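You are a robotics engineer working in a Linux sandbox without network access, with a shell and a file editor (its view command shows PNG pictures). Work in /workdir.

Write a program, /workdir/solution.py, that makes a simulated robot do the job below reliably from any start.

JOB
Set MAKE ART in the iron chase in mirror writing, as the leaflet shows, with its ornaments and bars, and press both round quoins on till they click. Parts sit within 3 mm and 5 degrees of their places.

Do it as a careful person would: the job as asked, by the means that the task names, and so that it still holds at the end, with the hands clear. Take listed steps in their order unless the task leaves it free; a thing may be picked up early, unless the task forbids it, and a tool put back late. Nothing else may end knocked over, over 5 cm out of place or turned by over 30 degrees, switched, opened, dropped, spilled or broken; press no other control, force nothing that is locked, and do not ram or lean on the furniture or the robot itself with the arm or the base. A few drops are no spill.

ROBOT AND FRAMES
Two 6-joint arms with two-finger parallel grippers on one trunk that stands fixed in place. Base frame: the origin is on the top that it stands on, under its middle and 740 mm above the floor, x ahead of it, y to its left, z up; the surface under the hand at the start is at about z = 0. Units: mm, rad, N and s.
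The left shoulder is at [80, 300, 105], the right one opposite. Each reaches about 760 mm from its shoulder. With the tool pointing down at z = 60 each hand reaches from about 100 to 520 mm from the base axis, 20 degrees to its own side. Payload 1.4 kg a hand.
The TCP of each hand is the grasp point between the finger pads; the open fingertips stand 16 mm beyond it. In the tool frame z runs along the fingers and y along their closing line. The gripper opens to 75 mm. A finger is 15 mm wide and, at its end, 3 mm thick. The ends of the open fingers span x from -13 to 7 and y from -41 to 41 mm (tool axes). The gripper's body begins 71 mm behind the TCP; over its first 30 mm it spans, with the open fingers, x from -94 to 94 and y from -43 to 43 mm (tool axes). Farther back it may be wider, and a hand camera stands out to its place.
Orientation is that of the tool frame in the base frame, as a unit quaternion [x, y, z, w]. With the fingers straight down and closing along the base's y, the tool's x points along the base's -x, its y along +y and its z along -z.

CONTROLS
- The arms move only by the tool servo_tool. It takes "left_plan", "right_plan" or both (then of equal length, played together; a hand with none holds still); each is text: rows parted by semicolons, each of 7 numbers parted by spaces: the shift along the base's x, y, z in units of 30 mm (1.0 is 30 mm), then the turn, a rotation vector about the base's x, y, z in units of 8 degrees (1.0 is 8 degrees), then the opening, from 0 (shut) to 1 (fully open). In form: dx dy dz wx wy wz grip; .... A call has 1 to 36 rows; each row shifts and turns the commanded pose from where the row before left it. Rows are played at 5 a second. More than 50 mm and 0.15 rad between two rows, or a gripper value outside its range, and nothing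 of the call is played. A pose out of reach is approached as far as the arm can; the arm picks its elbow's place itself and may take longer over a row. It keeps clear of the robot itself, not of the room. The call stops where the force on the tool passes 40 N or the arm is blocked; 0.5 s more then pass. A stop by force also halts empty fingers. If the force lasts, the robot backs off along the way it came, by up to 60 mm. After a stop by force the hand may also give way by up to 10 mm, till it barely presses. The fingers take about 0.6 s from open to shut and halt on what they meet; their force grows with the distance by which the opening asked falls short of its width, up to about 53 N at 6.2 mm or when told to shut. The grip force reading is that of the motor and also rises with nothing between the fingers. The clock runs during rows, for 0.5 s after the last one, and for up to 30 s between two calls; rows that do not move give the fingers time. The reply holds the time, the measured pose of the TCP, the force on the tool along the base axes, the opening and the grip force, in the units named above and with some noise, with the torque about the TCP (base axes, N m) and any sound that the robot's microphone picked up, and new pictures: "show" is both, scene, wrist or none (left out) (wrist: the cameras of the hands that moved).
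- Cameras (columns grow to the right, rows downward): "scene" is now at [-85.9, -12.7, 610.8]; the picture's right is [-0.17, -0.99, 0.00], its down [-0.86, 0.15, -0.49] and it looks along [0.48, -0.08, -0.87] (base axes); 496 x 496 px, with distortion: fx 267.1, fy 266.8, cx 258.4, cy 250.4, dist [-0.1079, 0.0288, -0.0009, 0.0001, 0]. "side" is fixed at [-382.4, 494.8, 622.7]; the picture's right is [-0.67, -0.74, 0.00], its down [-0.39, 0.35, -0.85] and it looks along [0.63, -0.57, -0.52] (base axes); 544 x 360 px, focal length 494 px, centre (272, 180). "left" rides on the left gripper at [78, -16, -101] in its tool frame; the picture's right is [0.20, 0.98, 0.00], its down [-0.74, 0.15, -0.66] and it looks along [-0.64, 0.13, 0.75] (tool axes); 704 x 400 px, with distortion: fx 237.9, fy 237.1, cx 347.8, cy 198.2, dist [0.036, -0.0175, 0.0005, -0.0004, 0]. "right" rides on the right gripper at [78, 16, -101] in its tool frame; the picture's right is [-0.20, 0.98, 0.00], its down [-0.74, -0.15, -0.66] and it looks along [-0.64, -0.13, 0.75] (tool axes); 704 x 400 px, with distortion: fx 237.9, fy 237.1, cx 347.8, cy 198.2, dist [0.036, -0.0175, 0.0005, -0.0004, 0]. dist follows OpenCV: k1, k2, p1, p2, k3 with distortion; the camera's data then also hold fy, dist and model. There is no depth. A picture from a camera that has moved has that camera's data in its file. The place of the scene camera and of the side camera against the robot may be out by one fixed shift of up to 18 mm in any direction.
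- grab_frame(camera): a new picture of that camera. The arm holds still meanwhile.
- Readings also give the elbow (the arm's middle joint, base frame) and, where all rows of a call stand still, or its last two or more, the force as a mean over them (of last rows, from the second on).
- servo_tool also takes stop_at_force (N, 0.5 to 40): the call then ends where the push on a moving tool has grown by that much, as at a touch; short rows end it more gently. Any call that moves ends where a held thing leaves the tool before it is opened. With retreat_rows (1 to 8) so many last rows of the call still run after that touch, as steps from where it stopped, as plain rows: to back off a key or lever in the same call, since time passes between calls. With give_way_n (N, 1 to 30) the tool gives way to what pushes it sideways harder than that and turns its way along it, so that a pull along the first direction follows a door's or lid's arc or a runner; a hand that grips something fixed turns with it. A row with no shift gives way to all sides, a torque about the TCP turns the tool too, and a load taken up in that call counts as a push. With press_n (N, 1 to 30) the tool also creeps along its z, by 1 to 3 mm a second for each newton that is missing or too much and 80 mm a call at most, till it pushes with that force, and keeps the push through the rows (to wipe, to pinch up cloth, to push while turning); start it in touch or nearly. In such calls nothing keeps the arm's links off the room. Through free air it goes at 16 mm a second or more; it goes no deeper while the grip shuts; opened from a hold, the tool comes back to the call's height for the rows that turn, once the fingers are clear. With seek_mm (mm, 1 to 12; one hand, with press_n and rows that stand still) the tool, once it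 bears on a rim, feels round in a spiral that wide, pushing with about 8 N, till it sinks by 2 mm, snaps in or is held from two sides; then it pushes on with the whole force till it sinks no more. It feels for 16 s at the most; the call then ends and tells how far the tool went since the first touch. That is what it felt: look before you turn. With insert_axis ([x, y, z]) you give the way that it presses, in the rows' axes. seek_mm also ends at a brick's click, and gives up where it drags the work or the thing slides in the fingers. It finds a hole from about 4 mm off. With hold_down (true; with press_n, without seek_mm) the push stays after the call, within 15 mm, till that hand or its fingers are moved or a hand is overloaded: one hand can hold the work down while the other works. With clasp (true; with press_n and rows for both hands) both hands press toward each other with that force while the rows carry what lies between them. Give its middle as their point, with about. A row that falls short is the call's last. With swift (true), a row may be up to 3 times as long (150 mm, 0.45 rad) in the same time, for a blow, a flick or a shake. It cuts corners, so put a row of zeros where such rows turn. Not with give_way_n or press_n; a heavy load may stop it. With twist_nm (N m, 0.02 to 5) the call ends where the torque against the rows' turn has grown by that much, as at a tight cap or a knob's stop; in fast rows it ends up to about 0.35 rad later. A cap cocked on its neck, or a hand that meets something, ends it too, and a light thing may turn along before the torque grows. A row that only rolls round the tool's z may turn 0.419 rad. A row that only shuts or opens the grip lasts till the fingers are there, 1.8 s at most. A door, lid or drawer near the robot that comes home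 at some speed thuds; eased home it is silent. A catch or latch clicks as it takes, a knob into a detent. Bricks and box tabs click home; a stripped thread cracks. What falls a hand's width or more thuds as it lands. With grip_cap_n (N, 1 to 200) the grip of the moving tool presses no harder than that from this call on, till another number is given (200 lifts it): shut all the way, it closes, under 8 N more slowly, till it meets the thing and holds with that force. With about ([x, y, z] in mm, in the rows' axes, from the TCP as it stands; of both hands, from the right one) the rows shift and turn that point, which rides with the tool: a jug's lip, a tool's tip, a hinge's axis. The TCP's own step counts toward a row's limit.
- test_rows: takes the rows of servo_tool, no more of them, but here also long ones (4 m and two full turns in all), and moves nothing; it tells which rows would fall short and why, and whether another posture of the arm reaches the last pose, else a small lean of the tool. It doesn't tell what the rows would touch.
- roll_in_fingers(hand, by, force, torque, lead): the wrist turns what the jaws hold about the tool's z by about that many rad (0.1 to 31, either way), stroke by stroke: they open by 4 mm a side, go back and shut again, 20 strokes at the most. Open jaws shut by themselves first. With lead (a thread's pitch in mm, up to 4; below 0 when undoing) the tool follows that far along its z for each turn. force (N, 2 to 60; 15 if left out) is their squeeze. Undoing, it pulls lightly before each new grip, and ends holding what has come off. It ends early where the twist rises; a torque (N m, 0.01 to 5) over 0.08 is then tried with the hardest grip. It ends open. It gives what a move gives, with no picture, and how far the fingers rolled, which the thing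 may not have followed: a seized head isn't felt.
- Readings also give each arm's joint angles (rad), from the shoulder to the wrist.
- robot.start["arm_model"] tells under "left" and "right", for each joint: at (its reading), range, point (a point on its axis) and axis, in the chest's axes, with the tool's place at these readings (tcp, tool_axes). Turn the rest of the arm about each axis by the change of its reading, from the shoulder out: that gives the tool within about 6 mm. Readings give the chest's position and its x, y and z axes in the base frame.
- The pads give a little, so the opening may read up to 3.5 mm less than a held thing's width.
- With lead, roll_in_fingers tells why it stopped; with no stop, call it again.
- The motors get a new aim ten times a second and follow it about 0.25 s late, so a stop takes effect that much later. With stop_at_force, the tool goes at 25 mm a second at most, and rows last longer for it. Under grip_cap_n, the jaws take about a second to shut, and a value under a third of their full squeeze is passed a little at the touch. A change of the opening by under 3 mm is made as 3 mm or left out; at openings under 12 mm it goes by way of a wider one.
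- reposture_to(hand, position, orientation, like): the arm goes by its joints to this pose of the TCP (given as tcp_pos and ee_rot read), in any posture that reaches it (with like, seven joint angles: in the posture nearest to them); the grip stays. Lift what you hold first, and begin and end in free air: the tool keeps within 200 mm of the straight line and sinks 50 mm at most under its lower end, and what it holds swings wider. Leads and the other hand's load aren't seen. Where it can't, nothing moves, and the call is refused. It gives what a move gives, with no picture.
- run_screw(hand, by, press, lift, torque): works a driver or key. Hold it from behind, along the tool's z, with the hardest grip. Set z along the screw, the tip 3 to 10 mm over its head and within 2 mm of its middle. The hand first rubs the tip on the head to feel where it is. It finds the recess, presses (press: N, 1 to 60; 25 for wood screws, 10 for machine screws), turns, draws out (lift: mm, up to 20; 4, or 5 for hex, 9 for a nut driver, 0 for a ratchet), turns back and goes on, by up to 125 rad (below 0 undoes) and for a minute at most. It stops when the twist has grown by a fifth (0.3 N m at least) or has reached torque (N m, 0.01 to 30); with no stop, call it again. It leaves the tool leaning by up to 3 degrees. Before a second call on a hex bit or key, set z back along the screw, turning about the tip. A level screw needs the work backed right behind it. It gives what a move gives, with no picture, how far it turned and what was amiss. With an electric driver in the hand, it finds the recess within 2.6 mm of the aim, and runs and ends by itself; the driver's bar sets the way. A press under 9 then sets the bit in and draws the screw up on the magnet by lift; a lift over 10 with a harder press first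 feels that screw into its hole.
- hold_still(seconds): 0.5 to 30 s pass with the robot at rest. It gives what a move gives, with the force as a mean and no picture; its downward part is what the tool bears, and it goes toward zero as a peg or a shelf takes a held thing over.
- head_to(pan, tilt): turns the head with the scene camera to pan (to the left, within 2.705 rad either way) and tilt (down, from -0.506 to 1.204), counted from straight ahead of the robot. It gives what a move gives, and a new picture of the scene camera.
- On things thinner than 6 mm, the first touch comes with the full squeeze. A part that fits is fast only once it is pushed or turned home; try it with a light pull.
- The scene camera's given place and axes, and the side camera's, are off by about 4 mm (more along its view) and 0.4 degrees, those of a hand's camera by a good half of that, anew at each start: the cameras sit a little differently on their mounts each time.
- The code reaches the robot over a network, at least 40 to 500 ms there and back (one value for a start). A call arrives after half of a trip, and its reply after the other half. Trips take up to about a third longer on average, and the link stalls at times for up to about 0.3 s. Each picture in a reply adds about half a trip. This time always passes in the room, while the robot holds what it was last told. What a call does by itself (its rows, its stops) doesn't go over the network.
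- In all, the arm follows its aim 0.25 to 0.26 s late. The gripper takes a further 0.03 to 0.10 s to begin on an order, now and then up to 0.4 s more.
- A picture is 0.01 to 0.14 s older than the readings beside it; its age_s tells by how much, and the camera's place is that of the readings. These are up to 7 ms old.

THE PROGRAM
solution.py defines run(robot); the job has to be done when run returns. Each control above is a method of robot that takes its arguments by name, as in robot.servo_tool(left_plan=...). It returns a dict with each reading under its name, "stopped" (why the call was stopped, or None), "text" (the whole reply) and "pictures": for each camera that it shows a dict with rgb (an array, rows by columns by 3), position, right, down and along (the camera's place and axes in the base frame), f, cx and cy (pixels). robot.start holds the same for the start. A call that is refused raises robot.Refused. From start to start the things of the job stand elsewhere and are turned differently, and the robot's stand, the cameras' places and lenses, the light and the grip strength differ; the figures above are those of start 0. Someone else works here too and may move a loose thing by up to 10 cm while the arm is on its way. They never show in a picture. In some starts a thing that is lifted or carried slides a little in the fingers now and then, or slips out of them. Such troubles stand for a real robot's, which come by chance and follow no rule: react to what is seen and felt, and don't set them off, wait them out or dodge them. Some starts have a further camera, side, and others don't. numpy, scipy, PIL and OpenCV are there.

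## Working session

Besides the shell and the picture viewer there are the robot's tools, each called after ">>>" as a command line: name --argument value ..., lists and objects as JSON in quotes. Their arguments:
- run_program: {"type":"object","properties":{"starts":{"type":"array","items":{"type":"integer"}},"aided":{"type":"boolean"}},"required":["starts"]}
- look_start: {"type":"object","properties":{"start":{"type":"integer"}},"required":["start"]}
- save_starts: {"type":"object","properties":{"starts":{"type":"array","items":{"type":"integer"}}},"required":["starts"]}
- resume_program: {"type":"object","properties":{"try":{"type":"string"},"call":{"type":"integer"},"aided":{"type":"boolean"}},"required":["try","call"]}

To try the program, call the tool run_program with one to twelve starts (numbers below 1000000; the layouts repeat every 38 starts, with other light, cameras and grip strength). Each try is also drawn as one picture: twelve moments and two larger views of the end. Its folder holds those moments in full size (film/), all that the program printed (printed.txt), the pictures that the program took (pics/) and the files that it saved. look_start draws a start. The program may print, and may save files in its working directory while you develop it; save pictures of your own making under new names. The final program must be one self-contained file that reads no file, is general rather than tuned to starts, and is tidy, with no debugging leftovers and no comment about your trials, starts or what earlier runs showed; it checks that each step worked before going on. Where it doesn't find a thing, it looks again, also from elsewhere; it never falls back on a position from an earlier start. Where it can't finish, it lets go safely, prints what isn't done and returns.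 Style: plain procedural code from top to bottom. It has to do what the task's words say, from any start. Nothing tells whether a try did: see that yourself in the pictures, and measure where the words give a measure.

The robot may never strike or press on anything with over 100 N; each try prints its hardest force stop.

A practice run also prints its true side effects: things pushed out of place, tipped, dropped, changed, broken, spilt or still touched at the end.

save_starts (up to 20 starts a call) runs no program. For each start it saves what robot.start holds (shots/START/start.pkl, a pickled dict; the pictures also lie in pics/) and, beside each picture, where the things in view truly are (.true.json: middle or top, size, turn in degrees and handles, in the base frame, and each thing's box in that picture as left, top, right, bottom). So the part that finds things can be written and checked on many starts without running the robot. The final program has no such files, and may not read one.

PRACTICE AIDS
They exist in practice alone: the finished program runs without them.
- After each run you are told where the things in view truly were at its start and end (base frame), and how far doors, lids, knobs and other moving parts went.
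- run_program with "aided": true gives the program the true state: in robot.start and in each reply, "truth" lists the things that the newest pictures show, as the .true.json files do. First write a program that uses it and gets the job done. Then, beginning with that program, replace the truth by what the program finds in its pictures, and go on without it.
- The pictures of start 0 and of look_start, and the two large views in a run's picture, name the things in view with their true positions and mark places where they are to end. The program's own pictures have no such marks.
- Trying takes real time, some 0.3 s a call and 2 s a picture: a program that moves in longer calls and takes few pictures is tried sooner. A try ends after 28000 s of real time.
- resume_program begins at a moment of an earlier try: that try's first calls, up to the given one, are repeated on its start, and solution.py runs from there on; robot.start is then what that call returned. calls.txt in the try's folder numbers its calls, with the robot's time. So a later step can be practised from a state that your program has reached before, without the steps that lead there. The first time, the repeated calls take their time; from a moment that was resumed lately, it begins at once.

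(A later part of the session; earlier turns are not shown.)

```bash
cd /workdir && cat src/70_find.py src/80_plan.py
```

```text
# ---------------------------------------------------------------- finding the chase, the leaflet and the parts

GROUND = np.stack(np.meshgrid(np.arange(-200., 801, 10), np.arange(-850., 851, 10), 0., indexing='ij'), -1)[:, :, 0]
LEAFLET = frame(rot([np.radians(58), 0, 0]))   # the sheet's plane, from the middle of its lower edge
TOUCH = np.ones((3, 3), np.uint8)


def sort_colours(view):
    """Sorts a picture's pixels by their colour against the table's, the bluest of its large bright areas."""
    logs = np.log(cv2.GaussianBlur(view.rgb, (0, 0), .8) + 10)
    some = logs[::4, ::4][view.free[::4, ::4] > 0]
    some = some[some[:, 1] > np.percentile(some[:, 1], 90) - .6]
    order = np.argsort(some[:, 2] - some[:, 0])
    logs -= np.median(some[order[int(.82 * len(order)):int(.96 * len(order))]], 0)
    light, warm, red = logs[..., 0], logs[..., 0] - logs[..., 2], logs[..., 0] - logs[..., 1]
    colours = {'table': (abs(warm) < .11) & (abs(red) < .1) & (light > -.8),
               'iron': (abs(warm - .23) < .12) & (abs(red - .13) < .07) & (light > -.8) & (light < .1),
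               'paper': (abs(warm - .25) < .17) & ((red > .11) | (view.rgb[..., 0] > 240)) & (light > .05),
               'block': (warm > .5) & (red > .35 * warm) & (red < .51 * warm),
               'long bar': (warm > .65) & (red > .52 * warm) & (red < .68 * warm),
               'side bar': warm < -.35,
               'quoin': (warm > .8) & (red > .15 * warm) & (red < .34 * warm),
               'diamond': (warm > .7) & (red > .68 * warm),
               'tree': red < .3 * warm - .2,
               'relief': np.exp(light - np.maximum(0, red - .35)),
               'seen': np.ones_like(light)}
    view.colours = {name: (mask * view.free).astype(np.float32) for name, mask in colours.items()}


def colour_at(view, points, *names):
    """How much of these colours the view shows at points of the base frame, given as rows and columns."""
    if not hasattr(view, 'colours'):
        sort_colours(view)
    uv = pixels(view, apply(inv(view.pose), points))
    return [sample(view.colours[name], uv) for name in names]


def search_flat(score, low, high):
    """The x, y and turn within a range that score best. score takes a stack of poses."""
    random = np.random.default_rng(1)
    tries, spread = random.uniform(low, high, (12000, 3)), np.array([20, 20, .12])
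    for _ in range(8):
        poses = np.tile(np.eye(4), (len(tries), 1, 1))
        poses[:, :3, :3], poses[:, :2, 3] = Rotation.from_euler('z', tries[:, 2:]).as_matrix(), tries[:, :2]
        scores = np.concatenate([score(some) for some in np.array_split(poses, len(poses) // 1000)])
        best = tries[np.argsort(-scores)[:25]]
        tries, spread = np.vstack([best, np.repeat(best, 40, 0) + random.normal(size=(1000, 3)) * spread]), .65 * spread
    return best[0], scores.max()


def shown_share(views, poses, points, name):
    """For each pose, the share of its points that the views show in a colour."""
    placed = np.einsum('pij,nj->pni', poses[:, :3, :3], points) + poses[:, None, :3, 3]
    return np.mean([colour_at(view, placed, name)[0].mean(1) for view in views], 0)


def find_chase(job, views):
    """Finds the chase in the scene camera's pictures, up to a half turn. Tells whether it did."""
    rim = outline(corners(OUTER[0] - 7, OUTER[1] - 7, WALL_TOP), 20)[:, :3]
    around = outline(corners(OUTER[0] + 14, OUTER[1] + 14, 4), 22)[:, :3]
    middle = outline(corners(45, 35, FLOOR), 40)[:, :3]
    place, score = search_flat(
        lambda poses: shown_share(views, poses, rim, 'iron') + shown_share(views, poses, around, 'table')
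        - shown_share(views, poses, np.vstack([rim, middle]), 'table'), (50, -500, 0), (600, 500, np.pi))
    trace('say', job, 'chase found', place, score)  #D
    place[2] = job.belief[CHASE][2] + wrap(place[2] - job.belief[CHASE][2], np.pi)
    job.belief[CHASE], job.chase = place, flat(*place)
    job.doubt[CHASE], job.doubt[:, CHASE] = 0, 0
    job.doubt[CHASE, CHASE] = np.diag(FIRST_DOUBT[CHASE] ** 2)
    return score > .9 and any([see_chase(job, view) for view in views])


def pin_signs(view, chase):
    """How much more the view shows pins where this pose of the chase has them than where a half turn has."""
    signs = []
    for pose in (chase, chase @ flat(0, 0, np.pi)):
        for (x, y), along in zip(PINS, ((0, 1, 0), (1, 0, 0))):
            points = np.array([[(x, y, z) + step * np.array(along) for z in (6, 9, 12, 15, 17)]
                               for step in np.arange(-14, 15, 2)])
            shade, seen = colour_at(view, apply(pose, points), 'relief', 'seen')
            shade = np.log(shade + .05)
            bump = np.abs(shade[4:-4] - (shade[:-8] + shade[8:]) / 2).mean(1)
            signs.append(bump[1:-1].max() if seen.min() > .99 else np.nan)
    return np.nansum(np.subtract(signs[:2], signs[2:]))


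def find_leaflet(job, views):
    """Finds the leaflet, and notes it, the wall behind it and the strip with the tins as things in the way."""
    def sheet(x, y, step):
        return apply(LEAFLET, outline(corners(x, y, 0), step)[:, :3] + (0, 156, 0))

    edge, within, around = sheet(205, 151, 30), sheet(120, 70, 40), sheet(218, 164, 30)
    before = line((-200, -14, 0), (200, -14, 0), 25)[:, :3]
    place, score = search_flat(
        lambda poses: shown_share(views, poses, np.vstack([edge, within]), 'paper')
        - shown_share(views, poses, around, 'paper') - shown_share(views, poses, edge, 'table')
        + .4 * shown_share(views, poses, before, 'table'),
        (200, -600, -2.7), (800, 600, -.45))
    trace('say', job, 'leaflet found', place, score)  #D
    if score < .55:
        return False
    pose = flat(*place)
    job.furniture = [box(pose @ LEAFLET, (-218, -10, -100), (218, 320, 6)), box(pose, (-2000, 185, 0), (2000, 900, 900))]
    job.tins = [box(pose, (-2000, 50, 0), (2000, 185, 58))]
    return True


def block_templates():
    """Each block's face at each turn, on a grid of 1.5 mm: kinds and turns, the face, and its bare wood."""
    grid = np.stack(np.meshgrid(*[np.arange(-19, 20) * 1.5] * 2, indexing='ij'), -1)
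    names, faces, woods = [], [], []
    for kind in GLYPHS:
        glyph = cv2.GaussianBlur(glyph_mask(kind).astype(np.float32), (0, 0), 6)
        for yaw in np.arange(48) * np.pi / 24:
            local = grid @ rot([0, 0, yaw])[:2, :2]
            names.append((kind, yaw))
            faces.append((np.abs(local) < np.array(SIZE[kind][:2]) / 2 - .3).all(-1).ravel())
            woods.append(1 - sample(glyph, (local + 30) * 5).ravel())
    return names, np.array(faces, np.float32), np.array(woods, np.float32)


TEMPLATES = block_templates()


def read_block(view, near):
    """The kind, pose and merit of the block that fits best about a point of its underside."""
    names, faces, woods = TEMPLATES
    grid = np.stack(np.meshgrid(*[np.arange(-33, 34) * 1.5] * 2, 22., indexing='ij'), -1)[:, :, 0] + near
    relief, table, seen, red, green = [
        np.lib.stride_tricks.sliding_window_view(image, (39, 39)).reshape(29 * 29, -1)
        for image in colour_at(view, grid, 'relief', 'table', 'seen', 'diamond', 'tree')]
    weights = faces / faces.sum(1, keepdims=True)
    pattern = woods - (weights * woods).sum(1, keepdims=True)
    pattern /= np.sqrt((weights * pattern ** 2).sum(1, keepdims=True))
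    spread = np.sqrt(np.maximum(relief ** 2 @ weights.T - (relief @ weights.T) ** 2, .01))
    merit = relief @ (weights * pattern).T / spread - (table + 3 * (1 - seen)) @ weights.T
    for kind, colour in (('diamond', red), ('tree', green)):
        wanted = np.array([name[0] == kind for name in names])
        shown = np.minimum(colour @ weights.T / .08, 1)
        merit -= .3 * np.abs(shown - wanted)
    at, which = np.unravel_index(merit.argmax(), merit.shape)
    x, y = near[:2] + 1.5 * (np.array(divmod(at, 29)) - 14)
    return names[which][0], flat(x, y, names[which][1], near[2]), merit.max()


def sightings(view, level=0.):
    """The kind, rough pose and merit of each part that a hand's camera shows well, lying at that level."""
    grid = np.stack(np.meshgrid(*[np.arange(-110, 111) * 3.] * 2, 0., indexing='ij'), -1)[:, :, 0]
    steep = np.linalg.norm(grid, axis=2) < 1.6 * (view.pose[2, 3] - level)
    grid += (*view.pose[:2, 3], level)
    wood = cv2.GaussianBlur(colour_at(view, grid + (0, 0, 16), 'block')[0], (0, 0), 4)
    peaks = (wood > .15) & (wood == cv2.dilate(wood, np.ones((9, 9)))) & steep & (cv2.blur(wood, (41, 41)) < .45)
    found = [read_block(view, near) for near in grid[peaks]]
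    for kind in ('long bar', 'side bar', 'quoin'):
        mask = (colour_at(view, grid + (0, 0, .65 * SIZE[kind][2]), kind)[0] > .5).astype(np.uint8)
        count, labels = cv2.connectedComponents(cv2.morphologyEx(mask, cv2.MORPH_CLOSE, TOUCH))
        for points in (grid[labels == k] for k in range(1, count) if steep[labels == k].mean() > .5):
            _, sizes, axes = np.linalg.svd(points[:, :2] - points[:, :2].mean(0), full_matrices=False)
            length, width = np.resize(sizes, 2) * np.sqrt(12 / len(points))
            if abs(length - SIZE[kind][0]) < 17 and 8 < width < 36:
                found.append((kind, flat(*points[:, :2].mean(0), np.arctan2(*axes[0, ::-1]), level), .8))
    return sorted((sighting for sighting in found if sighting[2] > .67), key=lambda sighting: -sighting[2])


def new_part(kind, pose):
    """seat is its pose in the chase once it lies there, and place the number of its place in the form."""
    return Record(kind=kind, pose=pose, seat=None, place=None, held=False, relayed=False, done=False, merit=0.)


def loose_parts(job, kind=None):
    return [part for part in job.parts if part.seat is None and not part.held and kind in (None, part.kind)]


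def note_ground(job, view):
    job.bare |= colour_at(view, GROUND, 'table')[0] > .9


def table_top(job):
    """Which points of the ground lie on the table."""
    bare = cv2.morphologyEx(job.bare.astype(np.uint8), cv2.MORPH_OPEN, np.ones((5, 5), np.uint8))
    return cv2.fillConvexPoly(np.zeros_like(bare), cv2.convexHull(cv2.findNonZero(bare)), 1) > 0


def note_parts(job, view):
    """Adds the loose parts that a hand's camera shows to those that are known."""
    note_ground(job, view)
    for kind, pose, merit in sightings(view):
        same = [part for part in job.parts
                if not part.held and np.linalg.norm(pose_of(job, part)[:2, 3] - pose[:2, 3]) < 22]
        if any(part.seat is not None or part.merit >= merit and part.kind != kind for part in same) or \
                hidden(view.pose[:3, 3], pose[None, :3, 3], job.furniture)[0]:
            continue
        known, part = job.parts, new_part(kind, pose)
        job.parts = [other for other in known if not any(other is twin for twin in same)] + [part]
        part.merit = max([merit] + [twin.merit for twin in same])
        if not see_loose(job, view, part, 4.):
            job.parts = known


def scene_views(job, pans):
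    return [scene_view(job, job.robot.head_to(pan=float(pan), tilt=1.1)) for pan in pans]


def lacking(job):
    """The kinds of which fewer parts are known than the form needs."""
    kinds = [place[0] for place in PLACES]
    return [kind for kind in SIZE if sum(part.kind == kind for part in job.parts) < kinds.count(kind)]


def search_table(job):
    """Looks for the parts that are lacking: first where the scene camera shows colour, then where it shows nothing."""
    for arm in job.arms.values():
        park(job, arm)
    job.bare[:] = False
    interest = np.ones(job.bare.shape, np.float32)
    for view in scene_views(job, (.7, -.7, 0)):
        note_ground(job, view)
        coloured = sum(colour_at(view, GROUND + (0, 0, 12), 'block', 'long bar', 'side bar', 'quoin'))
        behind = hidden(view.pose[:3, 3], GROUND.reshape(-1, 3), job.furniture).reshape(coloured.shape)
        interest = np.maximum(interest, 300 * coloured * ~behind * (cv2.blur(coloured, (11, 11)) < .4))
    nearness = {hand: np.linalg.norm(GROUND[..., :2] - BASE[hand][:2], axis=2) for hand in HANDS}
    interest *= table_top(job) & (np.minimum(*nearness.values()) < 680)
    for _ in range(40):
        interest[job.bare & (interest <= 1) | (distances(GROUND + (0, 0, 8), obstacles(job)) < 16)] = 0
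        dense = cv2.GaussianBlur(interest, (0, 0), 3.5)
        if not lacking(job) or dense.max() < .12:
            return
        cell = np.unravel_index(np.argmax(dense * (1 + 3 * (nearness[job.hand] < 420))), dense.shape)
        point = GROUND[cell]
        for hand in sorted(HANDS, key=lambda hand: nearness[hand][cell] - 60 * (hand == job.hand)):
            if look_pose(job, job.arms[hand], point) is not None:
                view = look_at(job, use(job, hand), point)
                if view is not None:
                    note_parts(job, view)
                    break
        interest[np.linalg.norm(GROUND - point, axis=2) < 50] = 0


# ---------------------------------------------------------------- choosing grips

HOVER = 34.   # how far over a grip or a place the hand stops to look
TIP_HEIGHT = {'long bar': 3.5, 'side bar': 3.5, 'quoin': 8.}   # of the fingertips over a part's underside; blocks: 7
SHUT = finger_points(0)


def grips_for(kind):
    """Ways to hold a part. pose is the tool's pose in the part's frame."""
    if kind == 'quoin':
        holds = [(yaw, 0.) for yaw in np.arange(16) * np.pi / 8]
    elif kind in GLYPHS:
        holds = [(yaw, 0.) for yaw in np.arange(4) * np.pi / 2]
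    else:
        holds = [(yaw, along) for yaw in (0, np.pi) for along in (0, -22, 22, -34, 34, -46, 46)]
    grips = []
    for yaw, along in holds:
        for lean in np.radians((0, 8, 16, 24, 32, 40, -10, -20, -30, -38)):
            pose = tool((along, 0, 0), yaw, lean) @ shift(1.5, 0, -8)
            grips.append(Record(pose=raised(pose, TIP_HEIGHT.get(kind, 7.) - apply(pose, SHUT)[:, 2].min()),
                                width=SIZE[kind][int(abs(np.cos(yaw)) > .5)],
                                cost=(lean / .3) ** 2 * (1 if lean > 0 else 2) + (along / 35) ** 2))
    return grips


def turns_of(kind):
    """The turns about the upright that leave a part as it was."""
    count = 16 if kind == 'quoin' else 2 if kind in HALF_TURN_ALIKE else 1
    return [flat(0, 0, 2 * np.pi * k / count) for k in range(count)]


def strain(job, arm, poses):
    """A cost for working at each pose: nothing with room in all joints, and infinite out of reach."""
    poses = np.array(poses)
    room = np.minimum(*[joint_room(ik(arm.hand, raised(poses, up)) - job.belief[arm.slots]) for up in (0, HOVER)])
    return np.where(room > .05, 3 * np.maximum(0, 1 - room / .3) ** 2, np.inf)


def room_on_way_down(pose, balls, boxes):
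    return clearance([raised(pose, up) for up in (0, 6, 14, HOVER)], balls, boxes)


def opening_for(job, arm, part, grip, pose):
    """The widest useful opening with which the hand gets down to a part at that pose, or None."""
    goal = pose @ grip.pose
    boxes = obstacles(job, arm, goal[:3, 3], part)
    for extra, need in ((20, 6), (14, 4), (9, 2), (6, 1)):
        balls = hand_balls(arm.hand, grip.width + extra)
        if lowest(goal, balls[balls[:, 3] > 0]) > 6 and room_on_way_down(goal, balls, boxes) > need:
            return grip.width + extra
    return None


def drop_for(job, arm, part, in_hand, width, seat):
    """Where to set a part down, short of its seat, so that it and the fingers have room. Gives seat and room."""
    goal = job.chase @ seat @ inv(in_hand)
    boxes, hand = obstacles(job, arm, goal[:3, 3], part), hand_balls(arm.hand, width + 3)
    if part.kind == 'quoin':
        return seat, room_on_way_down(goal, hand, boxes)
    balls = np.vstack([hand, part_balls(part.kind, in_hand)])
    boxes = [b for b in boxes if clearance([goal], balls, [b]) < 25]
    offsets = np.array([(-x, -y, 0) for x in (4, 5.5, 7, 8.5, 10, 12, 15) for y in (4, 5.5, 7, 8.5, 10, 12, 15)])
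    points = apply(goal, balls[:, :3]) + (offsets @ job.chase[:3, :3].T)[:, None]
    rooms = np.minimum(*[(distances(points + (0, 0, up), boxes) - balls[:, 3]).min(1) for up in (0, 9)])
    best = np.argmax(np.minimum(rooms, 4.5) + offsets.sum(1) / 10)
    return shift(*offsets[best]) @ seat, rooms[best]


def ways_to_pick(job, part):
    """The grips with which the arms can take a part from where it lies, cheapest first."""
    ways, grips, pose = [], grips_for(part.kind), pose_of(job, part)
    for arm in job.arms.values():
        for number, cost in enumerate(strain(job, arm, [pose @ grip.pose for grip in grips])):
            grip = grips[number]
            opening = opening_for(job, arm, part, grip, pose) if cost < np.inf else None
            if opening:
                ways.append(Record(arm=arm, grip=grip, number=number, opening=opening, seat=None, spot=None,
                                   cost=cost + grip.cost + (20 - opening + grip.width) ** 2 / 60
                                   + .3 * (arm.hand != job.hand)))
    return sorted(ways, key=lambda way: way.cost)


def ways_to_set(job, part, seat):
    """The grips with which the arms can set a part in its seat, cheapest first."""
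    ways, grips, rooms = [], grips_for(part.kind), {}
    for arm in job.arms.values():
        for turn in turns_of(part.kind):
            for number, cost in enumerate(strain(job, arm, [job.chase @ seat @ turn @ grip.pose for grip in grips])):
                grip = grips[number]
                key = arm.hand, np.rint(100 * turn @ grip.pose).astype(int).tobytes()
                if cost < np.inf and key not in rooms:
                    rooms[key] = drop_for(job, arm, part, inv(grip.pose), grip.width, seat @ turn)[1]
                if cost < np.inf and rooms[key] > 1:
                    ways.append(Record(arm=arm, grip=grip, number=number, seat=seat @ turn,
                                       cost=cost + max(0, 3 - rooms[key])))
    return sorted(ways, key=lambda way: way.cost + way.grip.cost)


def free_spots(job, part):
    """Poses on the table with room round them for a part."""
    clear = cv2.erode(table_top(job).astype(np.uint8), np.ones((15, 15), np.uint8)) > 0
    points = GROUND[::3, ::3][(clear & job.bare)[::3, ::3]]
    points = points[(points[:, 0] > 100) & (points[:, 0] < 500) & (np.abs(points[:, 1]) < 480)]
    spots = np.array([flat(x, y, yaw) for x, y, _ in points for yaw in np.arange(12) * np.pi / 6]).reshape(-1, 4, 4)
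    along = np.array([(k * (SIZE[part.kind][0] - 14) / 4, 0, 5, 1) for k in range(-2, 3)])
    points = np.einsum('pij,nj->pni', spots, along)[..., :3]
    return spots[distances(points, obstacles(job, without=part) + job.tins).min(1) > 48]


def plan_relay(job, part, picks, sets):
    """The cheapest way to lay a part on the table so that a second grip takes it to its seat, or None."""
    spots = free_spots(job, part)
    if not (len(spots) and picks and sets):
        return None
    picks, sets = picks[:16], sets[:16 * len(turns_of(part.kind)):len(turns_of(part.kind))]
    first = np.array([way.cost + strain(job, way.arm, spots @ way.grip.pose) for way in picks])
    second = np.array([way.cost + way.grip.cost + strain(job, way.arm, spots @ way.grip.pose) for way in sets])
    carried = sum(np.linalg.norm(spots[:, :2, 3] - T[:2, 3], axis=1) for T in (pose_of(job, part), job.chase))
    costs = first.min(0) + second.min(0) + carried / 500
    for k in np.argsort(costs)[:min(200, np.isfinite(costs).sum())]:
        ways = picks[first[:, k].argmin()], sets[second[:, k].argmin()]
        if all(opening_for(job, way.arm, part, way.grip, spots[k]) == way.grip.width + 20 for way in ways):
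            return Record(**dict(vars(ways[0]), spot=spots[k], cost=costs[k] + 2.5))
    return None


def plan_for(job, part, seat):
    """The cheapest way to get a part to its seat, with one grip or by way of the table, or None."""
    picks, sets = ways_to_pick(job, part), ways_to_set(job, part, seat)
    taking = {(way.arm.hand, way.number): way for way in picks}
    plans = [Record(**dict(vars(pick), seat=way.seat, cost=pick.cost + way.cost))
             for way in sets for pick in [taking.get((way.arm.hand, way.number))] if pick]
    if not plans or min(plan.cost for plan in plans) > 3.5 and not part.relayed:
        plans.append(plan_relay(job, part, picks, sets))
    return min(filter(None, plans), key=lambda plan: plan.cost, default=None)


def plan_push(job, part, axis, gap):
    """An arm and a pose of its shut fingers behind a part, for pushing it along the chase's x (0) or y (1)."""
    way = np.eye(3)[axis]
    size = np.array(SIZE[part.kind], float)
    own = int(abs(part.seat[axis, 1]) > .7)
    inward = np.sign(part.seat[axis, own]) * np.eye(3)[own]
    top, options = FLOOR + size[2], []
    for yaw, cost in ((90, 0), (-90, 0), (180, .5), (120, 1), (-120, 1), (150, 1.5), (-150, 1.5), (65, 2), (-65, 2)):
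        for lean in (0, .15, .3, .45, -.2):
            for side in (0, .15, -.15, .3, -.3):
                pose = tool((0, 0, 0), axis * np.pi / 2 + np.radians(yaw), lean, side)
                pose = raised(pose, top - 10 - apply(pose, SHUT)[:, 2].min())
                points = apply(pose, SHUT)
                front = (points @ way)[points[:, 2] < top + .5].max()
                tip = points[points[:, 2] < top - 7]
                if front - (tip @ way).max() > 3.5:
                    continue
                touch = tip.mean(0) * (1 - way) * (1, 1, 0) + front * way
                for along in (0, 17, -17, 27, -27) if size[1 - own] > 50 else (0,):
                    face = apply(part.seat, np.eye(3)[1 - own] * along - inward * size[own] / 2) * (1, 1, 0)
                    options.append((cost + (lean / .25) ** 2 + (side / .15) ** 2 + abs(along) / 30,
                                    shift(*(face - touch)) @ pose))
    ranked = []
    for arm in job.arms.values():
        costs = sum(strain(job, arm, [job.chase @ shift(*(way * by)) @ pose for _, pose in options])
                    for by in (-5, gap + 6))
        ranked += [(cost + more / 2 + 1.5 * (arm.hand != job.hand), arm, pose)
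                   for (cost, pose), more in zip(options, costs) if more < np.inf]
    for _, arm, pose in sorted(ranked, key=lambda option: option[0]):
        balls, boxes = hand_balls(arm.hand, 0), obstacles(job, arm, pose_of(job, part)[:3, 3], part)
        if room_on_way_down(job.chase @ shift(*(way * -5)) @ pose, balls, boxes) > 2.5 and \
                clearance([job.chase @ shift(*(way * gap)) @ pose], balls, boxes) > 1:
            return arm, pose
    return None, None
```

```bash
cd /workdir && cat src/85_work.py src/90_run.py dev/hooks.py dev/main.py dev/lib.py dev/c1.py build.sh
```

```text
# ---------------------------------------------------------------- picking, placing and pushing

def seat_of(number):
    return flat(*PLACES[number][1:], FLOOR)


def go(job, arm, goal):
    rise(job, arm)
    if not travel(job, arm, goal):
        raise Setback('the %s hand did not get through' % arm.hand)


def let_go(job, arm, opening):
    """Opens the fingers, which also ends a push, and lifts the hand off."""
    part, arm.load = arm.load, None
    part.held = False
    set_opening(job, arm, opening)
    rise(job, arm, 38)


def pick(job, part, plan):
    """Grips a part, lifts it and measures how it sits between the fingers."""
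    arm, grip = use(job, plan.arm.hand), plan.grip
    rise(job, arm)
    set_opening(job, arm, plan.opening)
    go(job, arm, raised(part.pose @ grip.pose, HOVER))
    for within in (4., 2., 2.):
        before = part.pose
        if not see_loose(job, look(job, arm), part, within):
            lose(job, part, before)
        if part.kind == 'quoin':
            part.pose = part.pose @ flat(0, 0, yaw_of(inv(part.pose) @ before))
        goal = part.pose @ grip.pose
        if miss(job, arm, raised(goal, HOVER)) < 8:
            break
        settle(job, arm, raised(goal, HOVER), 2.)
    if not (settle(job, arm, raised(goal, 20), 1.5) and settle(job, arm, goal, 1.2)):
        job.lost_at = part.pose[:3, 3]
        raise Setback('the fingers met something beside the %s' % part.kind)
    part.in_hand, part.width = inv(tool_pose(job, arm)) @ part.pose, grip.width
    part.in_hand[1, 3] = inv(grip.pose)[1, 3]
    set_opening(job, arm, 0)
    if abs(arm.opening + 1.5 - grip.width) > 3.5:
        set_opening(job, arm, plan.opening)
        lose(job, part, part.pose)
    arm.load, part.held = part, True
    settle(job, arm, raised(goal, HOVER + 6), 4.)
    see_held(job, look(job, arm), part)


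def lay_down(job, arm, spot):
    """Lays what the hand holds on the table."""
    part = arm.load
    go(job, arm, raised(spot @ inv(part.in_hand), HOVER))
    view = look(job, arm)
    see_held(job, view, part)
    note_parts(job, view)
    goal = spot @ inv(part.in_hand)
    if clearance([goal], balls_of(arm), obstacles(job, arm)) < 1:
        raise Setback('something lies where the %s was to go' % part.kind)
    settle(job, arm, raised(goal, 10), 2.)
    glide(job, arm, raised(goal, -4), 4)
    part.pose, part.relayed = levelled(tool_pose(job, arm) @ part.in_hand), True
    let_go(job, arm, part.width + 16)


def aim_at(job, arm, seat):
    """Looks at the chase and at what the hand holds. Gives the tool's pose with the part at that seat."""
    view = look(job, arm)
    if not see_chase(job, view):
        chase_may_have_moved(job, 6.)
        if not see_chase(job, view):
            job.chase_lost = True
            raise Setback('lost sight of the chase')
    see_held(job, view, arm.load)
    return job.chase @ seat @ inv(arm.load.in_hand)


def set_in(job, arm, seat):
    """Lowers a block or bar into the chase short of its seat, and slides it there as far as the fingers allow."""
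    part = arm.load
    drop, _ = drop_for(job, arm, part, part.in_hand, part.width, seat)
    go(job, arm, raised(job.chase @ drop @ inv(part.in_hand), HOVER))
    for _ in range(3):
        settle(job, arm, raised(aim_at(job, arm, drop), 26), 1.5)
        goal = aim_at(job, arm, drop)
        if settle(job, arm, raised(goal, 14), 1.8, 2) and settle(job, arm, raised(goal, .5), 2., 2):
            break
        settle(job, arm, raised(goal, HOVER), 4.)
    else:
        raise Setback('the %s does not go down into the chase' % part.kind)
    short = (seat - drop)[:3, 3]
    balls, boxes = hand_balls(arm.hand, part.width + 3), obstacles(job, arm, goal[:3, 3])
    for way in np.array([(1, 1, 0), (1, 0, 0), (0, 1, 0), (0, 0, 0)]):
        end = job.chase @ shift(*(way * (short + 2))) @ drop @ inv(part.in_hand)
        if clearance([end], balls, boxes) > .8:
            break
    glide(job, arm, job.chase @ shift(*(way * (short + 3) - (0, 0, 1))) @ drop @ inv(part.in_hand), 4)
    part.seat = shift(*(way * short)) @ drop
    let_go(job, arm, part.width + 4)


def measure(job, part):
    """Measures a part in the chase. One that doesn't lie flat there counts as loose again."""
    arm = job.arms[job.hand]
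    set_opening(job, arm, 75)
    for attempt, within in enumerate((2.5, 4., 6.)):
        point = pose_of(job, part)[:3, 3]
        view = look_at(job, arm, point, height=70, turn=attempt - 1.5) if attempt or arm.parked else look(job, arm)
        if view is not None and see_chase(job, view) and see_seated(job, view, part, within):
            return
    lose(job, part, pose_of(job, part))


def push(job, part, axis, gap):
    """Pushes a part with the shut fingers along the chase's x (0) or y (1) till it bears."""
    arm, pose = plan_push(job, part, axis, gap)
    if arm is None:
        raise Setback('no room to push the %s' % part.kind)
    way = np.eye(3)[axis]
    rise(job, use(job, arm.hand))
    arm.asked = 0.
    go(job, arm, raised(job.chase @ shift(*(way * -5)) @ pose, 26))
    see_chase(job, look(job, arm))
    start = job.chase @ shift(*(way * -5)) @ pose
    if settle(job, arm, raised(start, 14), 1.5) and settle(job, arm, start, 1.8, 2):
        glide(job, arm, job.chase @ shift(*(way * (gap + 6))) @ pose, 4)
        glide(job, arm, job.chase @ shift(*(way * (gap - 6))) @ pose)
        part.seat = shift(*(way * gap)) @ part.seat
    rise(job, arm, 38)
    chase_may_have_moved(job, 1.)


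def offset_of(part):
    """How far a part is short of its place along the chase's x and y, and how far it is turned."""
    seat = seat_of(part.place)
    return seat[:2, 3] - part.seat[:2, 3], wrap(yaw_of(inv(seat) @ part.seat), 2 * np.pi / len(turns_of(part.kind)))


def tighten(job, part):
    """Pushes a part till it lies against its neighbours."""
    for attempt in range(7):
        measure(job, part)
        gaps, skew = offset_of(part)
        trace('say', job, 'gaps', part.kind, gaps, np.degrees(skew))  #D
        play = gaps + abs(skew) * np.abs(part.seat[:2, :2]) [::-1] @ SIZE[part.kind][:2] / 4
        if play.max() < min(1.1 + .3 * attempt, 2.4) and abs(skew) < .06:
            part.seat, part.done = seat_of(part.place), True
            return
        push(job, part, int(play.argmax()), max(0., gaps[play.argmax()]))
    raise GiveUp('the %s does not go into its place' % part.kind)


def height_in_chase(job, arm):
    return (inv(job.chase) @ tool_pose(job, arm) @ arm.load.in_hand)[2, 3] - FLOOR


def press_down(job, arm, force):
    """Presses straight down. Tells whether a click was heard."""
    reply = send(job, arm, [], still=20, press_n=force, insert_axis=[0, 0, -1])
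    arm.aim, arm.slack = arm.q, np.zeros(6)
    return clicked(reply)


def clicked(reply):
    return any(word in line for line in reply['text'].split('\n') if line.startswith('heard')
               for word in ('snap', 'click'))


def set_quoin(job, arm, seat):
    """Lowers a quoin past the bar onto its pin and presses it on."""
    part = arm.load
    to_bar = np.array([1., 0, 0] if seat[0, 3] < -50 else [0, 1., 0])
    along = np.cross(to_bar, (0, 0, 1))
    go(job, arm, raised(job.chase @ seat @ inv(part.in_hand), HOVER))
    for aside in (0, 0, 2, -2, 3.5, -3.5):
        over = shift(*(aside * along - 1.3 * to_bar)) @ seat
        settle(job, arm, raised(aim_at(job, arm, over), 25), 1.2)
        settle(job, arm, raised(aim_at(job, arm, over), 17), .9)
        for step in ((0, 0, 8), 3 * to_bar + (0, 0, 2), 3 * to_bar + 4 * along, 3 * to_bar - 4 * along, -2 * to_bar):
            glide(job, arm, job.chase @ shift(*step) @ over @ inv(part.in_hand), 2.5)
            trace('say', job, 'quoin', (inv(job.chase) @ tool_pose(job, arm) @ part.in_hand - seat)[:3, 3])  #D
            if height_in_chase(job, arm) < 8.3 and step[2] < 8:
                part.done, part.seat = press_down(job, arm, 30), seat
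                let_go(job, arm, part.width + 10)
                return
        settle(job, arm, raised(job.chase @ over @ inv(part.in_hand), HOVER), 4.)
    raise Setback('the quoin does not go onto its pin')


def press_quoin(job, part):
    """Presses on top of a quoin that hasn't clicked yet, with the shut fingers."""
    raise GiveUp('a quoin did not click')


# ---------------------------------------------------------------- the job

def get_bearings(job):
    """Folds the arms in, finds the leaflet and the chase, and learns the arms' errors."""
    for arm in job.arms.values():
        find_mount(job, arm)
        glide(job, arm, folded(arm, arm.q[0]), 20)
    pan = job.robot.start['head pan, tilt'][0]
    for pans in ((pan,), (pan + .35, pan - .35), (.7, 0, -.7)):
        views = scene_views(job, pans)
        if find_chase(job, views) and find_leaflet(job, views):
            break
    else:
        raise GiveUp('the chase and the leaflet were not both found')
    sights = [(view, job.chase) for view in views]
    for hand in sorted(HANDS, key=lambda hand: -np.linalg.norm(BASE[hand] - job.chase[:3, 3])):
        sights += calibrate(job, use(job, hand))
    signs = [pin_signs(view, chase) for view, chase in sights]
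    trace('say', job, 'pins', np.array(signs), 'belief', job.belief[:12] * 1e3, job.belief[12:])  #D
    if sum(signs) < 0:
        job.belief[CHASE] += (0, 0, np.pi)
        job.chase = job.chase @ flat(0, 0, np.pi)
    for view in views:
        view.pose = camera_pose(view, job.belief)
    find_leaflet(job, views)


def fetch(job, number):
    """Takes a part to the place with that number, or on the table to where a second grip can."""
    kind = PLACES[number][0]
    if not loose_parts(job, kind):
        search_table(job)
    plans = [(part, plan_for(job, part, seat_of(number))) for part in loose_parts(job, kind)]
    if not any(plan for _, plan in plans):
        raise GiveUp('no %s is within reach' % kind)
    part, plan = min(((part, plan) for part, plan in plans if plan), key=lambda pair: pair[1].cost)
    trace('say', job, 'PLAN', kind, plan.arm.hand, plan.grip.cost, plan.grip.width, plan.opening, plan.cost, None if plan.spot is None else plan.spot[:2, 3])  #D
    pick(job, part, plan)
    if plan.spot is not None:
        lay_down(job, plan.arm, plan.spot)
    else:
        (set_quoin if kind == 'quoin' else set_in)(job, plan.arm, plan.seat)
        part.place = number


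def recover(job):
    """Frees the hand and looks where the trouble was."""
    arm = job.arms[job.hand]
    rise(job, arm)
    if arm.load is not None:
        lay_down(job, arm, levelled(arm.load.pose))
    set_opening(job, arm, 75)
    if job.lost_at is not None:
        view, job.lost_at = look_at(job, arm, job.lost_at), None
        if view is not None:
            note_parts(job, view)


def open_places(job):
    return [number for number in range(len(PLACES)) if not any(part.place == number and part.done for part in job.parts)]


def set_form(job):
    """Fills the places in the leaflet's order."""
    setbacks, shaken = 0, False
    while open_places(job):
        number = open_places(job)[0]
        trace('state', job, number, PLACES[number][0])  #D
        part = next((part for part in job.parts if part.place == number), None)
        try:
            if shaken:
                shaken = False
                recover(job)
            elif part is None:
                fetch(job, number)
            elif part.kind == 'quoin':
                press_quoin(job, part)
            else:
                tighten(job, part)
        except Setback as trouble:
            print('Trying again:', trouble)
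            trace('say', job, 'SETBACK', trouble)  #D
            setbacks, shaken = setbacks + 1, True
            if setbacks > 20:
                raise GiveUp(trouble)


def new_job(robot):
    return Record(robot=robot, arms={hand: new_arm(hand, robot.start) for hand in HANDS}, hand='left',
                  belief=np.zeros(21), doubt=np.diag(FIRST_DOUBT ** 2), chase=np.eye(4), parts=[], furniture=[],
                  tins=[], bare=np.zeros(GROUND.shape[:2], bool), lost_at=None, chase_lost=False)


def run(robot):
    robot = Spy(robot)  #D
    job = new_job(robot)
    job = resumed(job)  #D
    try:
        if not job.parts:  #D
            pass  #D
        get_bearings(job) if not job.parts else None
        set_form(job)
    except GiveUp as trouble:
        print('Not done:', trouble)
    trace('state', job, 'end')  #D
    for arm in job.arms.values():
        park(job, arm)

import pickle, time
np.set_printoptions(suppress=True, linewidth=220, precision=2)
DEV = Record(log=open('trace.txt', 'w'), calls=0, pics=0, views=[], last=None, truth=None, t0=time.time(), t=0)
def say(*a):
    print('[%d %.0fs]' % (DEV.calls, DEV.t), *[round(x, 2) if isinstance(x, float) else x for x in a], file=DEV.log); DEV.log.flush()
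class Spy:
    def __init__(self, robot): self.r = robot; self.start = robot.start; self.Refused = robot.Refused
    def __getattr__(self, name):
        def call(**k):
            reply = getattr(self.r, name)(**k); DEV.calls += 1; DEV.t = reply.get('t', DEV.t); DEV.last = reply
            DEV.pics += len(reply.get('pictures') or {})
            if reply.get('truth'): DEV.truth = reply['truth']
            extra = [l for l in reply['text'].split('\n') if not l.startswith(('t:', 'taken', 'stops so far', 'left_', 'right_', 'chest', 'head pan', 'left joints allow', 'right joints allow'))]
            if extra: say('TEXT', name, extra)
            return reply
        return call
def trace(what, job, *a):
    if what == 'send':
        arm, r = a; h = arm.hand
        say('  send', h, tool_pose(job, arm)[:3, 3], 'lag', (1e3 * (arm.aim - arm.q)).round(0), 'sl', arm.slack.round(1), 'F', r.get(h + '_mean force'), 'open', r[h + '_opening'], r[h + '_grip_force'])
    elif what == 'settle': say(' settle', a[1], a[2])
    elif what == 'travel': say(' travel', a[0].hand, a[1], a[2], len(a[3]))
    elif what == 'look':
        a[1].call = DEV.pics; say(' look #%d' % DEV.pics, a[0].hand if a[0] else 'scene')
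    elif what == 'fit':
        view, kind, fit, doubt = a
        say(' fit', kind, 'share', fit.share, fit.count, 'd', fit.twist * [1, 1, 1, 1e3, 1e3, 1e3], 'sd', np.sqrt(np.diag(fit.doubt)) * [1, 1, 1, 1e3, 1e3, 1e3], 'at', fit.pose[:3, 3], np.degrees(yaw_of(fit.pose)))
        DEV.views.append(dict(call=view.call, kind=kind, K=view.K, dist=view.dist, cam=view.pose, pose=fit.pose, share=fit.share, hand=view.arm.hand if view.arm else 'scene'))
    elif what == 'state':
        pickle.dump({k: v for k, v in vars(job).items() if k != 'robot'}, open('state_%04d.pkl' % DEV.calls, 'wb')); say('STATE', *a)
        pickle.dump(DEV.views, open('views.pkl', 'wb')); open('npics.txt', 'w').write(str(DEV.pics))
    else: say(*a)
NAMES = {'letter %s block' % k.lower(): k for k in 'MAKERT'}
NAMES.update({'diamond ornament block': 'diamond', 'tree ornament block': 'tree', 'long spacing bar': 'long bar', 'side bar': 'side bar', 'round quoin': 'quoin'})
def true_pose(t): return flat(t['centre'][0], t['centre'][1], np.radians(t['yaw']))
def load_job(robot, path, more=0):
    job = Record(robot=robot, **pickle.load(open(path, 'rb'))); DEV.calls = int(path[-8:-4]) + more
    return job
RESUME = None
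def resumed(job):
    return load_job(job.robot, RESUME) if RESUME else job
import pickle,time,glob,sys,json,os
exec(''.join(open(f).read() for f in sorted(glob.glob('/workdir/src/*.py'))))
np.set_printoptions(suppress=True,linewidth=220,precision=2)
def trace(*a): pass
def pic(run,k): return sorted([f for f in glob.glob(f'/workdir/runs/{run}/pics/*.png') if not os.path.basename(f).startswith('000_')],key=lambda f:int(os.path.basename(f).split('_')[0]))[k-1-int(open(f'/workdir/runs/{run}/npics.txt').read())]
def load_view(run,rec):
    f=pic(run,rec['call'])
    rgb=cv2.imread(f)[:,:,::-1].astype(np.float32)
    return Record(pose=rec['cam'],K=rec['K'],dist=rec['dist'],rgb=rgb,free=np.ones(rgb.shape[:2],np.uint8))
def draw(view,items,s=2):
    im=cv2.resize(view.rgb[:,:,::-1].astype(np.uint8),None,fx=s,fy=s,interpolation=cv2.INTER_CUBIC)
    for kind,pose in items:
        T=inv(view.pose)@pose;E=edges_of(kind,inv(T)[:3,3])
        for p in pixels(view,apply(T,E[:,:3])): cv2.circle(im,tuple(np.rint((p+.5)*s-.5).astype(int).tolist()),1,(0,255,0),-1)
    return im
def show(run,calls,s=2,out='/workdir/v/a.png',cols=1,crop=None):
    V=pickle.load(open(f'/workdir/runs/{run}/views.pkl','rb'));ims=[]
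    for c in calls:
        R=[r for r in V if r['call']==c]
        if R: im=draw(load_view(run,R[-1]),[(r['kind'],r['pose']) for r in R],s)
        else: im=cv2.resize(cv2.imread(pic(run,c)),None,fx=s,fy=s,interpolation=cv2.INTER_CUBIC)
        if crop: im=im[int(crop[1]*s):int(crop[3]*s),int(crop[0]*s):int(crop[2]*s)]
        ims.append(cv2.putText(np.ascontiguousarray(im),str(c),(5,22),0,.7,(0,0,255),2))
    H=max(i.shape[0] for i in ims);W=max(i.shape[1] for i in ims)
    ims=[cv2.copyMakeBorder(i,0,H-i.shape[0],0,W-i.shape[1],0) for i in ims]
    while len(ims)%cols: ims.append(ims[0]*0)
    cv2.imwrite(out,np.vstack([np.hstack(ims[i:i+cols]) for i in range(0,len(ims),cols)]))
exec(open('dev/lib.py').read())
A=pickle.load(open('allt.pkl','rb'))
NAMES = {'letter %s block' % k.lower(): k for k in 'MAKERT'}
NAMES.update({'diamond ornament block': 'diamond', 'tree ornament block': 'tree', 'long spacing bar': 'long bar', 'side bar': 'side bar', 'round quoin': 'quoin'})
def true_pose(t): return flat(t['centre'][0], t['centre'][1], np.radians(t['yaw']))
#!/bin/bash
# usage: build.sh dev/main.py  (dev build)  |  build.sh final
cd /workdir
if [ "$1" = final ]; then cat src/*.py | grep -v '#D$' > solution.py; else cat src/*.py dev/hooks.py "$@" > solution.py; fi
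python3 -m py_compile solution.py
```

>>> run_program --starts '[29]'

```text
start 29: the program crashed; ended at 253 s after 90 calls; force stops 0; side effects: none; picture: runs/014_start29/film.png
truly, at the start (base frame, mm): iron chase middle [305.0, -94.0, 8.0], turned -90.0 degrees; letter m block middle [79.0, -126.0, 12.0], turned -57.0 degrees; letter a block middle [372.0, 67.0, 12.0], turned 160.0 degrees; letter k block middle [129.0, -42.0, 12.0], turned -70.0 degrees; letter e block middle [153.0, 311.0, 12.0], turned -16.0 degrees; diamond ornament block middle [257.0, 78.0, 12.0], turned 173.0 degrees; letter a block middle [368.0, 184.0, 12.0], turned -75.0 degrees; letter r block middle [133.0, 168.0, 12.0], turned -86.0 degrees; letter t block middle [318.0, 325.0, 12.0], turned 75.0 degrees; tree ornament block middle [294.0, 221.0, 12.0], turned -31.0 degrees; long spacing bar middle [405.0, -225.0, 7.0], turned 5.0 degrees; long spacing bar middle [173.0, -339.0, 7.0], turned -76.0 degrees; side bar middle [362.0, -291.0, 7.0], turned -152.0 degrees; round quoin middle [163.0, -176.0, 10.0], turned -60.0 degrees; round quoin middle [310.0, -449.0, 10.0], turned 150.0 degrees; ink tin middle [634.0, 370.0, 28.0], turned 0.0 degrees
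truly, at the end (base frame, mm): iron chase middle [391.0, -76.0, 8.0], turned -91.0 degrees; letter m block middle [79.0, -126.0, 12.0], turned -57.0 degrees; letter a block middle [372.0, 67.0, 12.0], turned 160.0 degrees; letter k block middle [129.0, -42.0, 12.0], turned -70.0 degrees; letter e block middle [153.0, 311.0, 12.0], turned -16.0 degrees; diamond ornament block middle [257.0, 78.0, 12.0], turned 173.0 degrees; letter a block middle [368.0, 184.0, 12.0], turned -75.0 degrees; letter r block middle [133.0, 168.0, 12.0], turned -86.0 degrees; letter t block middle [318.0, 325.0, 12.0], turned 75.0 degrees; tree ornament block middle [294.0, 221.0, 12.0], turned -31.0 degrees; long spacing bar middle [405.0, -225.0, 7.0], turned 5.0 degrees; long spacing bar middle [173.0, -339.0, 7.0], turned -76.0 degrees; side bar middle [362.0, -291.0, 7.0], turned -152.0 degrees; round quoin middle [163.0, -176.0, 10.0], turned -60.0 degrees; round quoin middle [310.0, -449.0, 10.0], turned 150.0 degrees
Traceback (most recent call last):
  File "solution.py", line 1581, in run
    set_form(job)
    ~~~~~~~~^^^^^
  File "solution.py", line 1554, in set_form
    fetch(job, number)
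    ~~~~~^^^^^^^^^^^^^
  File "solution.py", line 1511, in fetch
    search_table(job)
    ~~~~~~~~~~~~^^^^^
  File "solution.py", line 1105, in search_table
    view = look_at(job, use(job, hand), point)
                        ~~~^^^^^^^^^^^
  File "solution.py", line 703, in use
    park(job, job.arms[HANDS[1 - HANDS.index(hand)]])
    ~~~~^^^^^^^^^^^^^^^^^^^^^^^^^^^^^^^^^^^^^^^^^^^^^
  File "solution.py", line 695, in park
    if clearance([goal], balls, obstacles(job)) > 20 and travel(job, arm, goal):
                                                         ~~~~~~^^^^^^^^^^^^^^^^
  File "solution.py", line 662, in travel
    arrived = not follow(job, arm, eased)['stopped'] and miss(job, arm, goal) < 15
                  ~~~~~~^^^^^^^^^^^^^^^^^
  File "solution.py", line 564, in follow
    return send(job, arm, commands)
  File "solution.py", line 530, in send
    reply = job.robot.servo_tool(**{arm.hand + '_plan': plan}, **options)
  File "solution.py", line 1597, in call
    reply = getattr(self.r, name)(**k); DEV.calls += 1; DEV.t = reply.get('t', DEV.t); DEV.last = reply
Refused: row 1 steps farther than a row can; nothing moved
```

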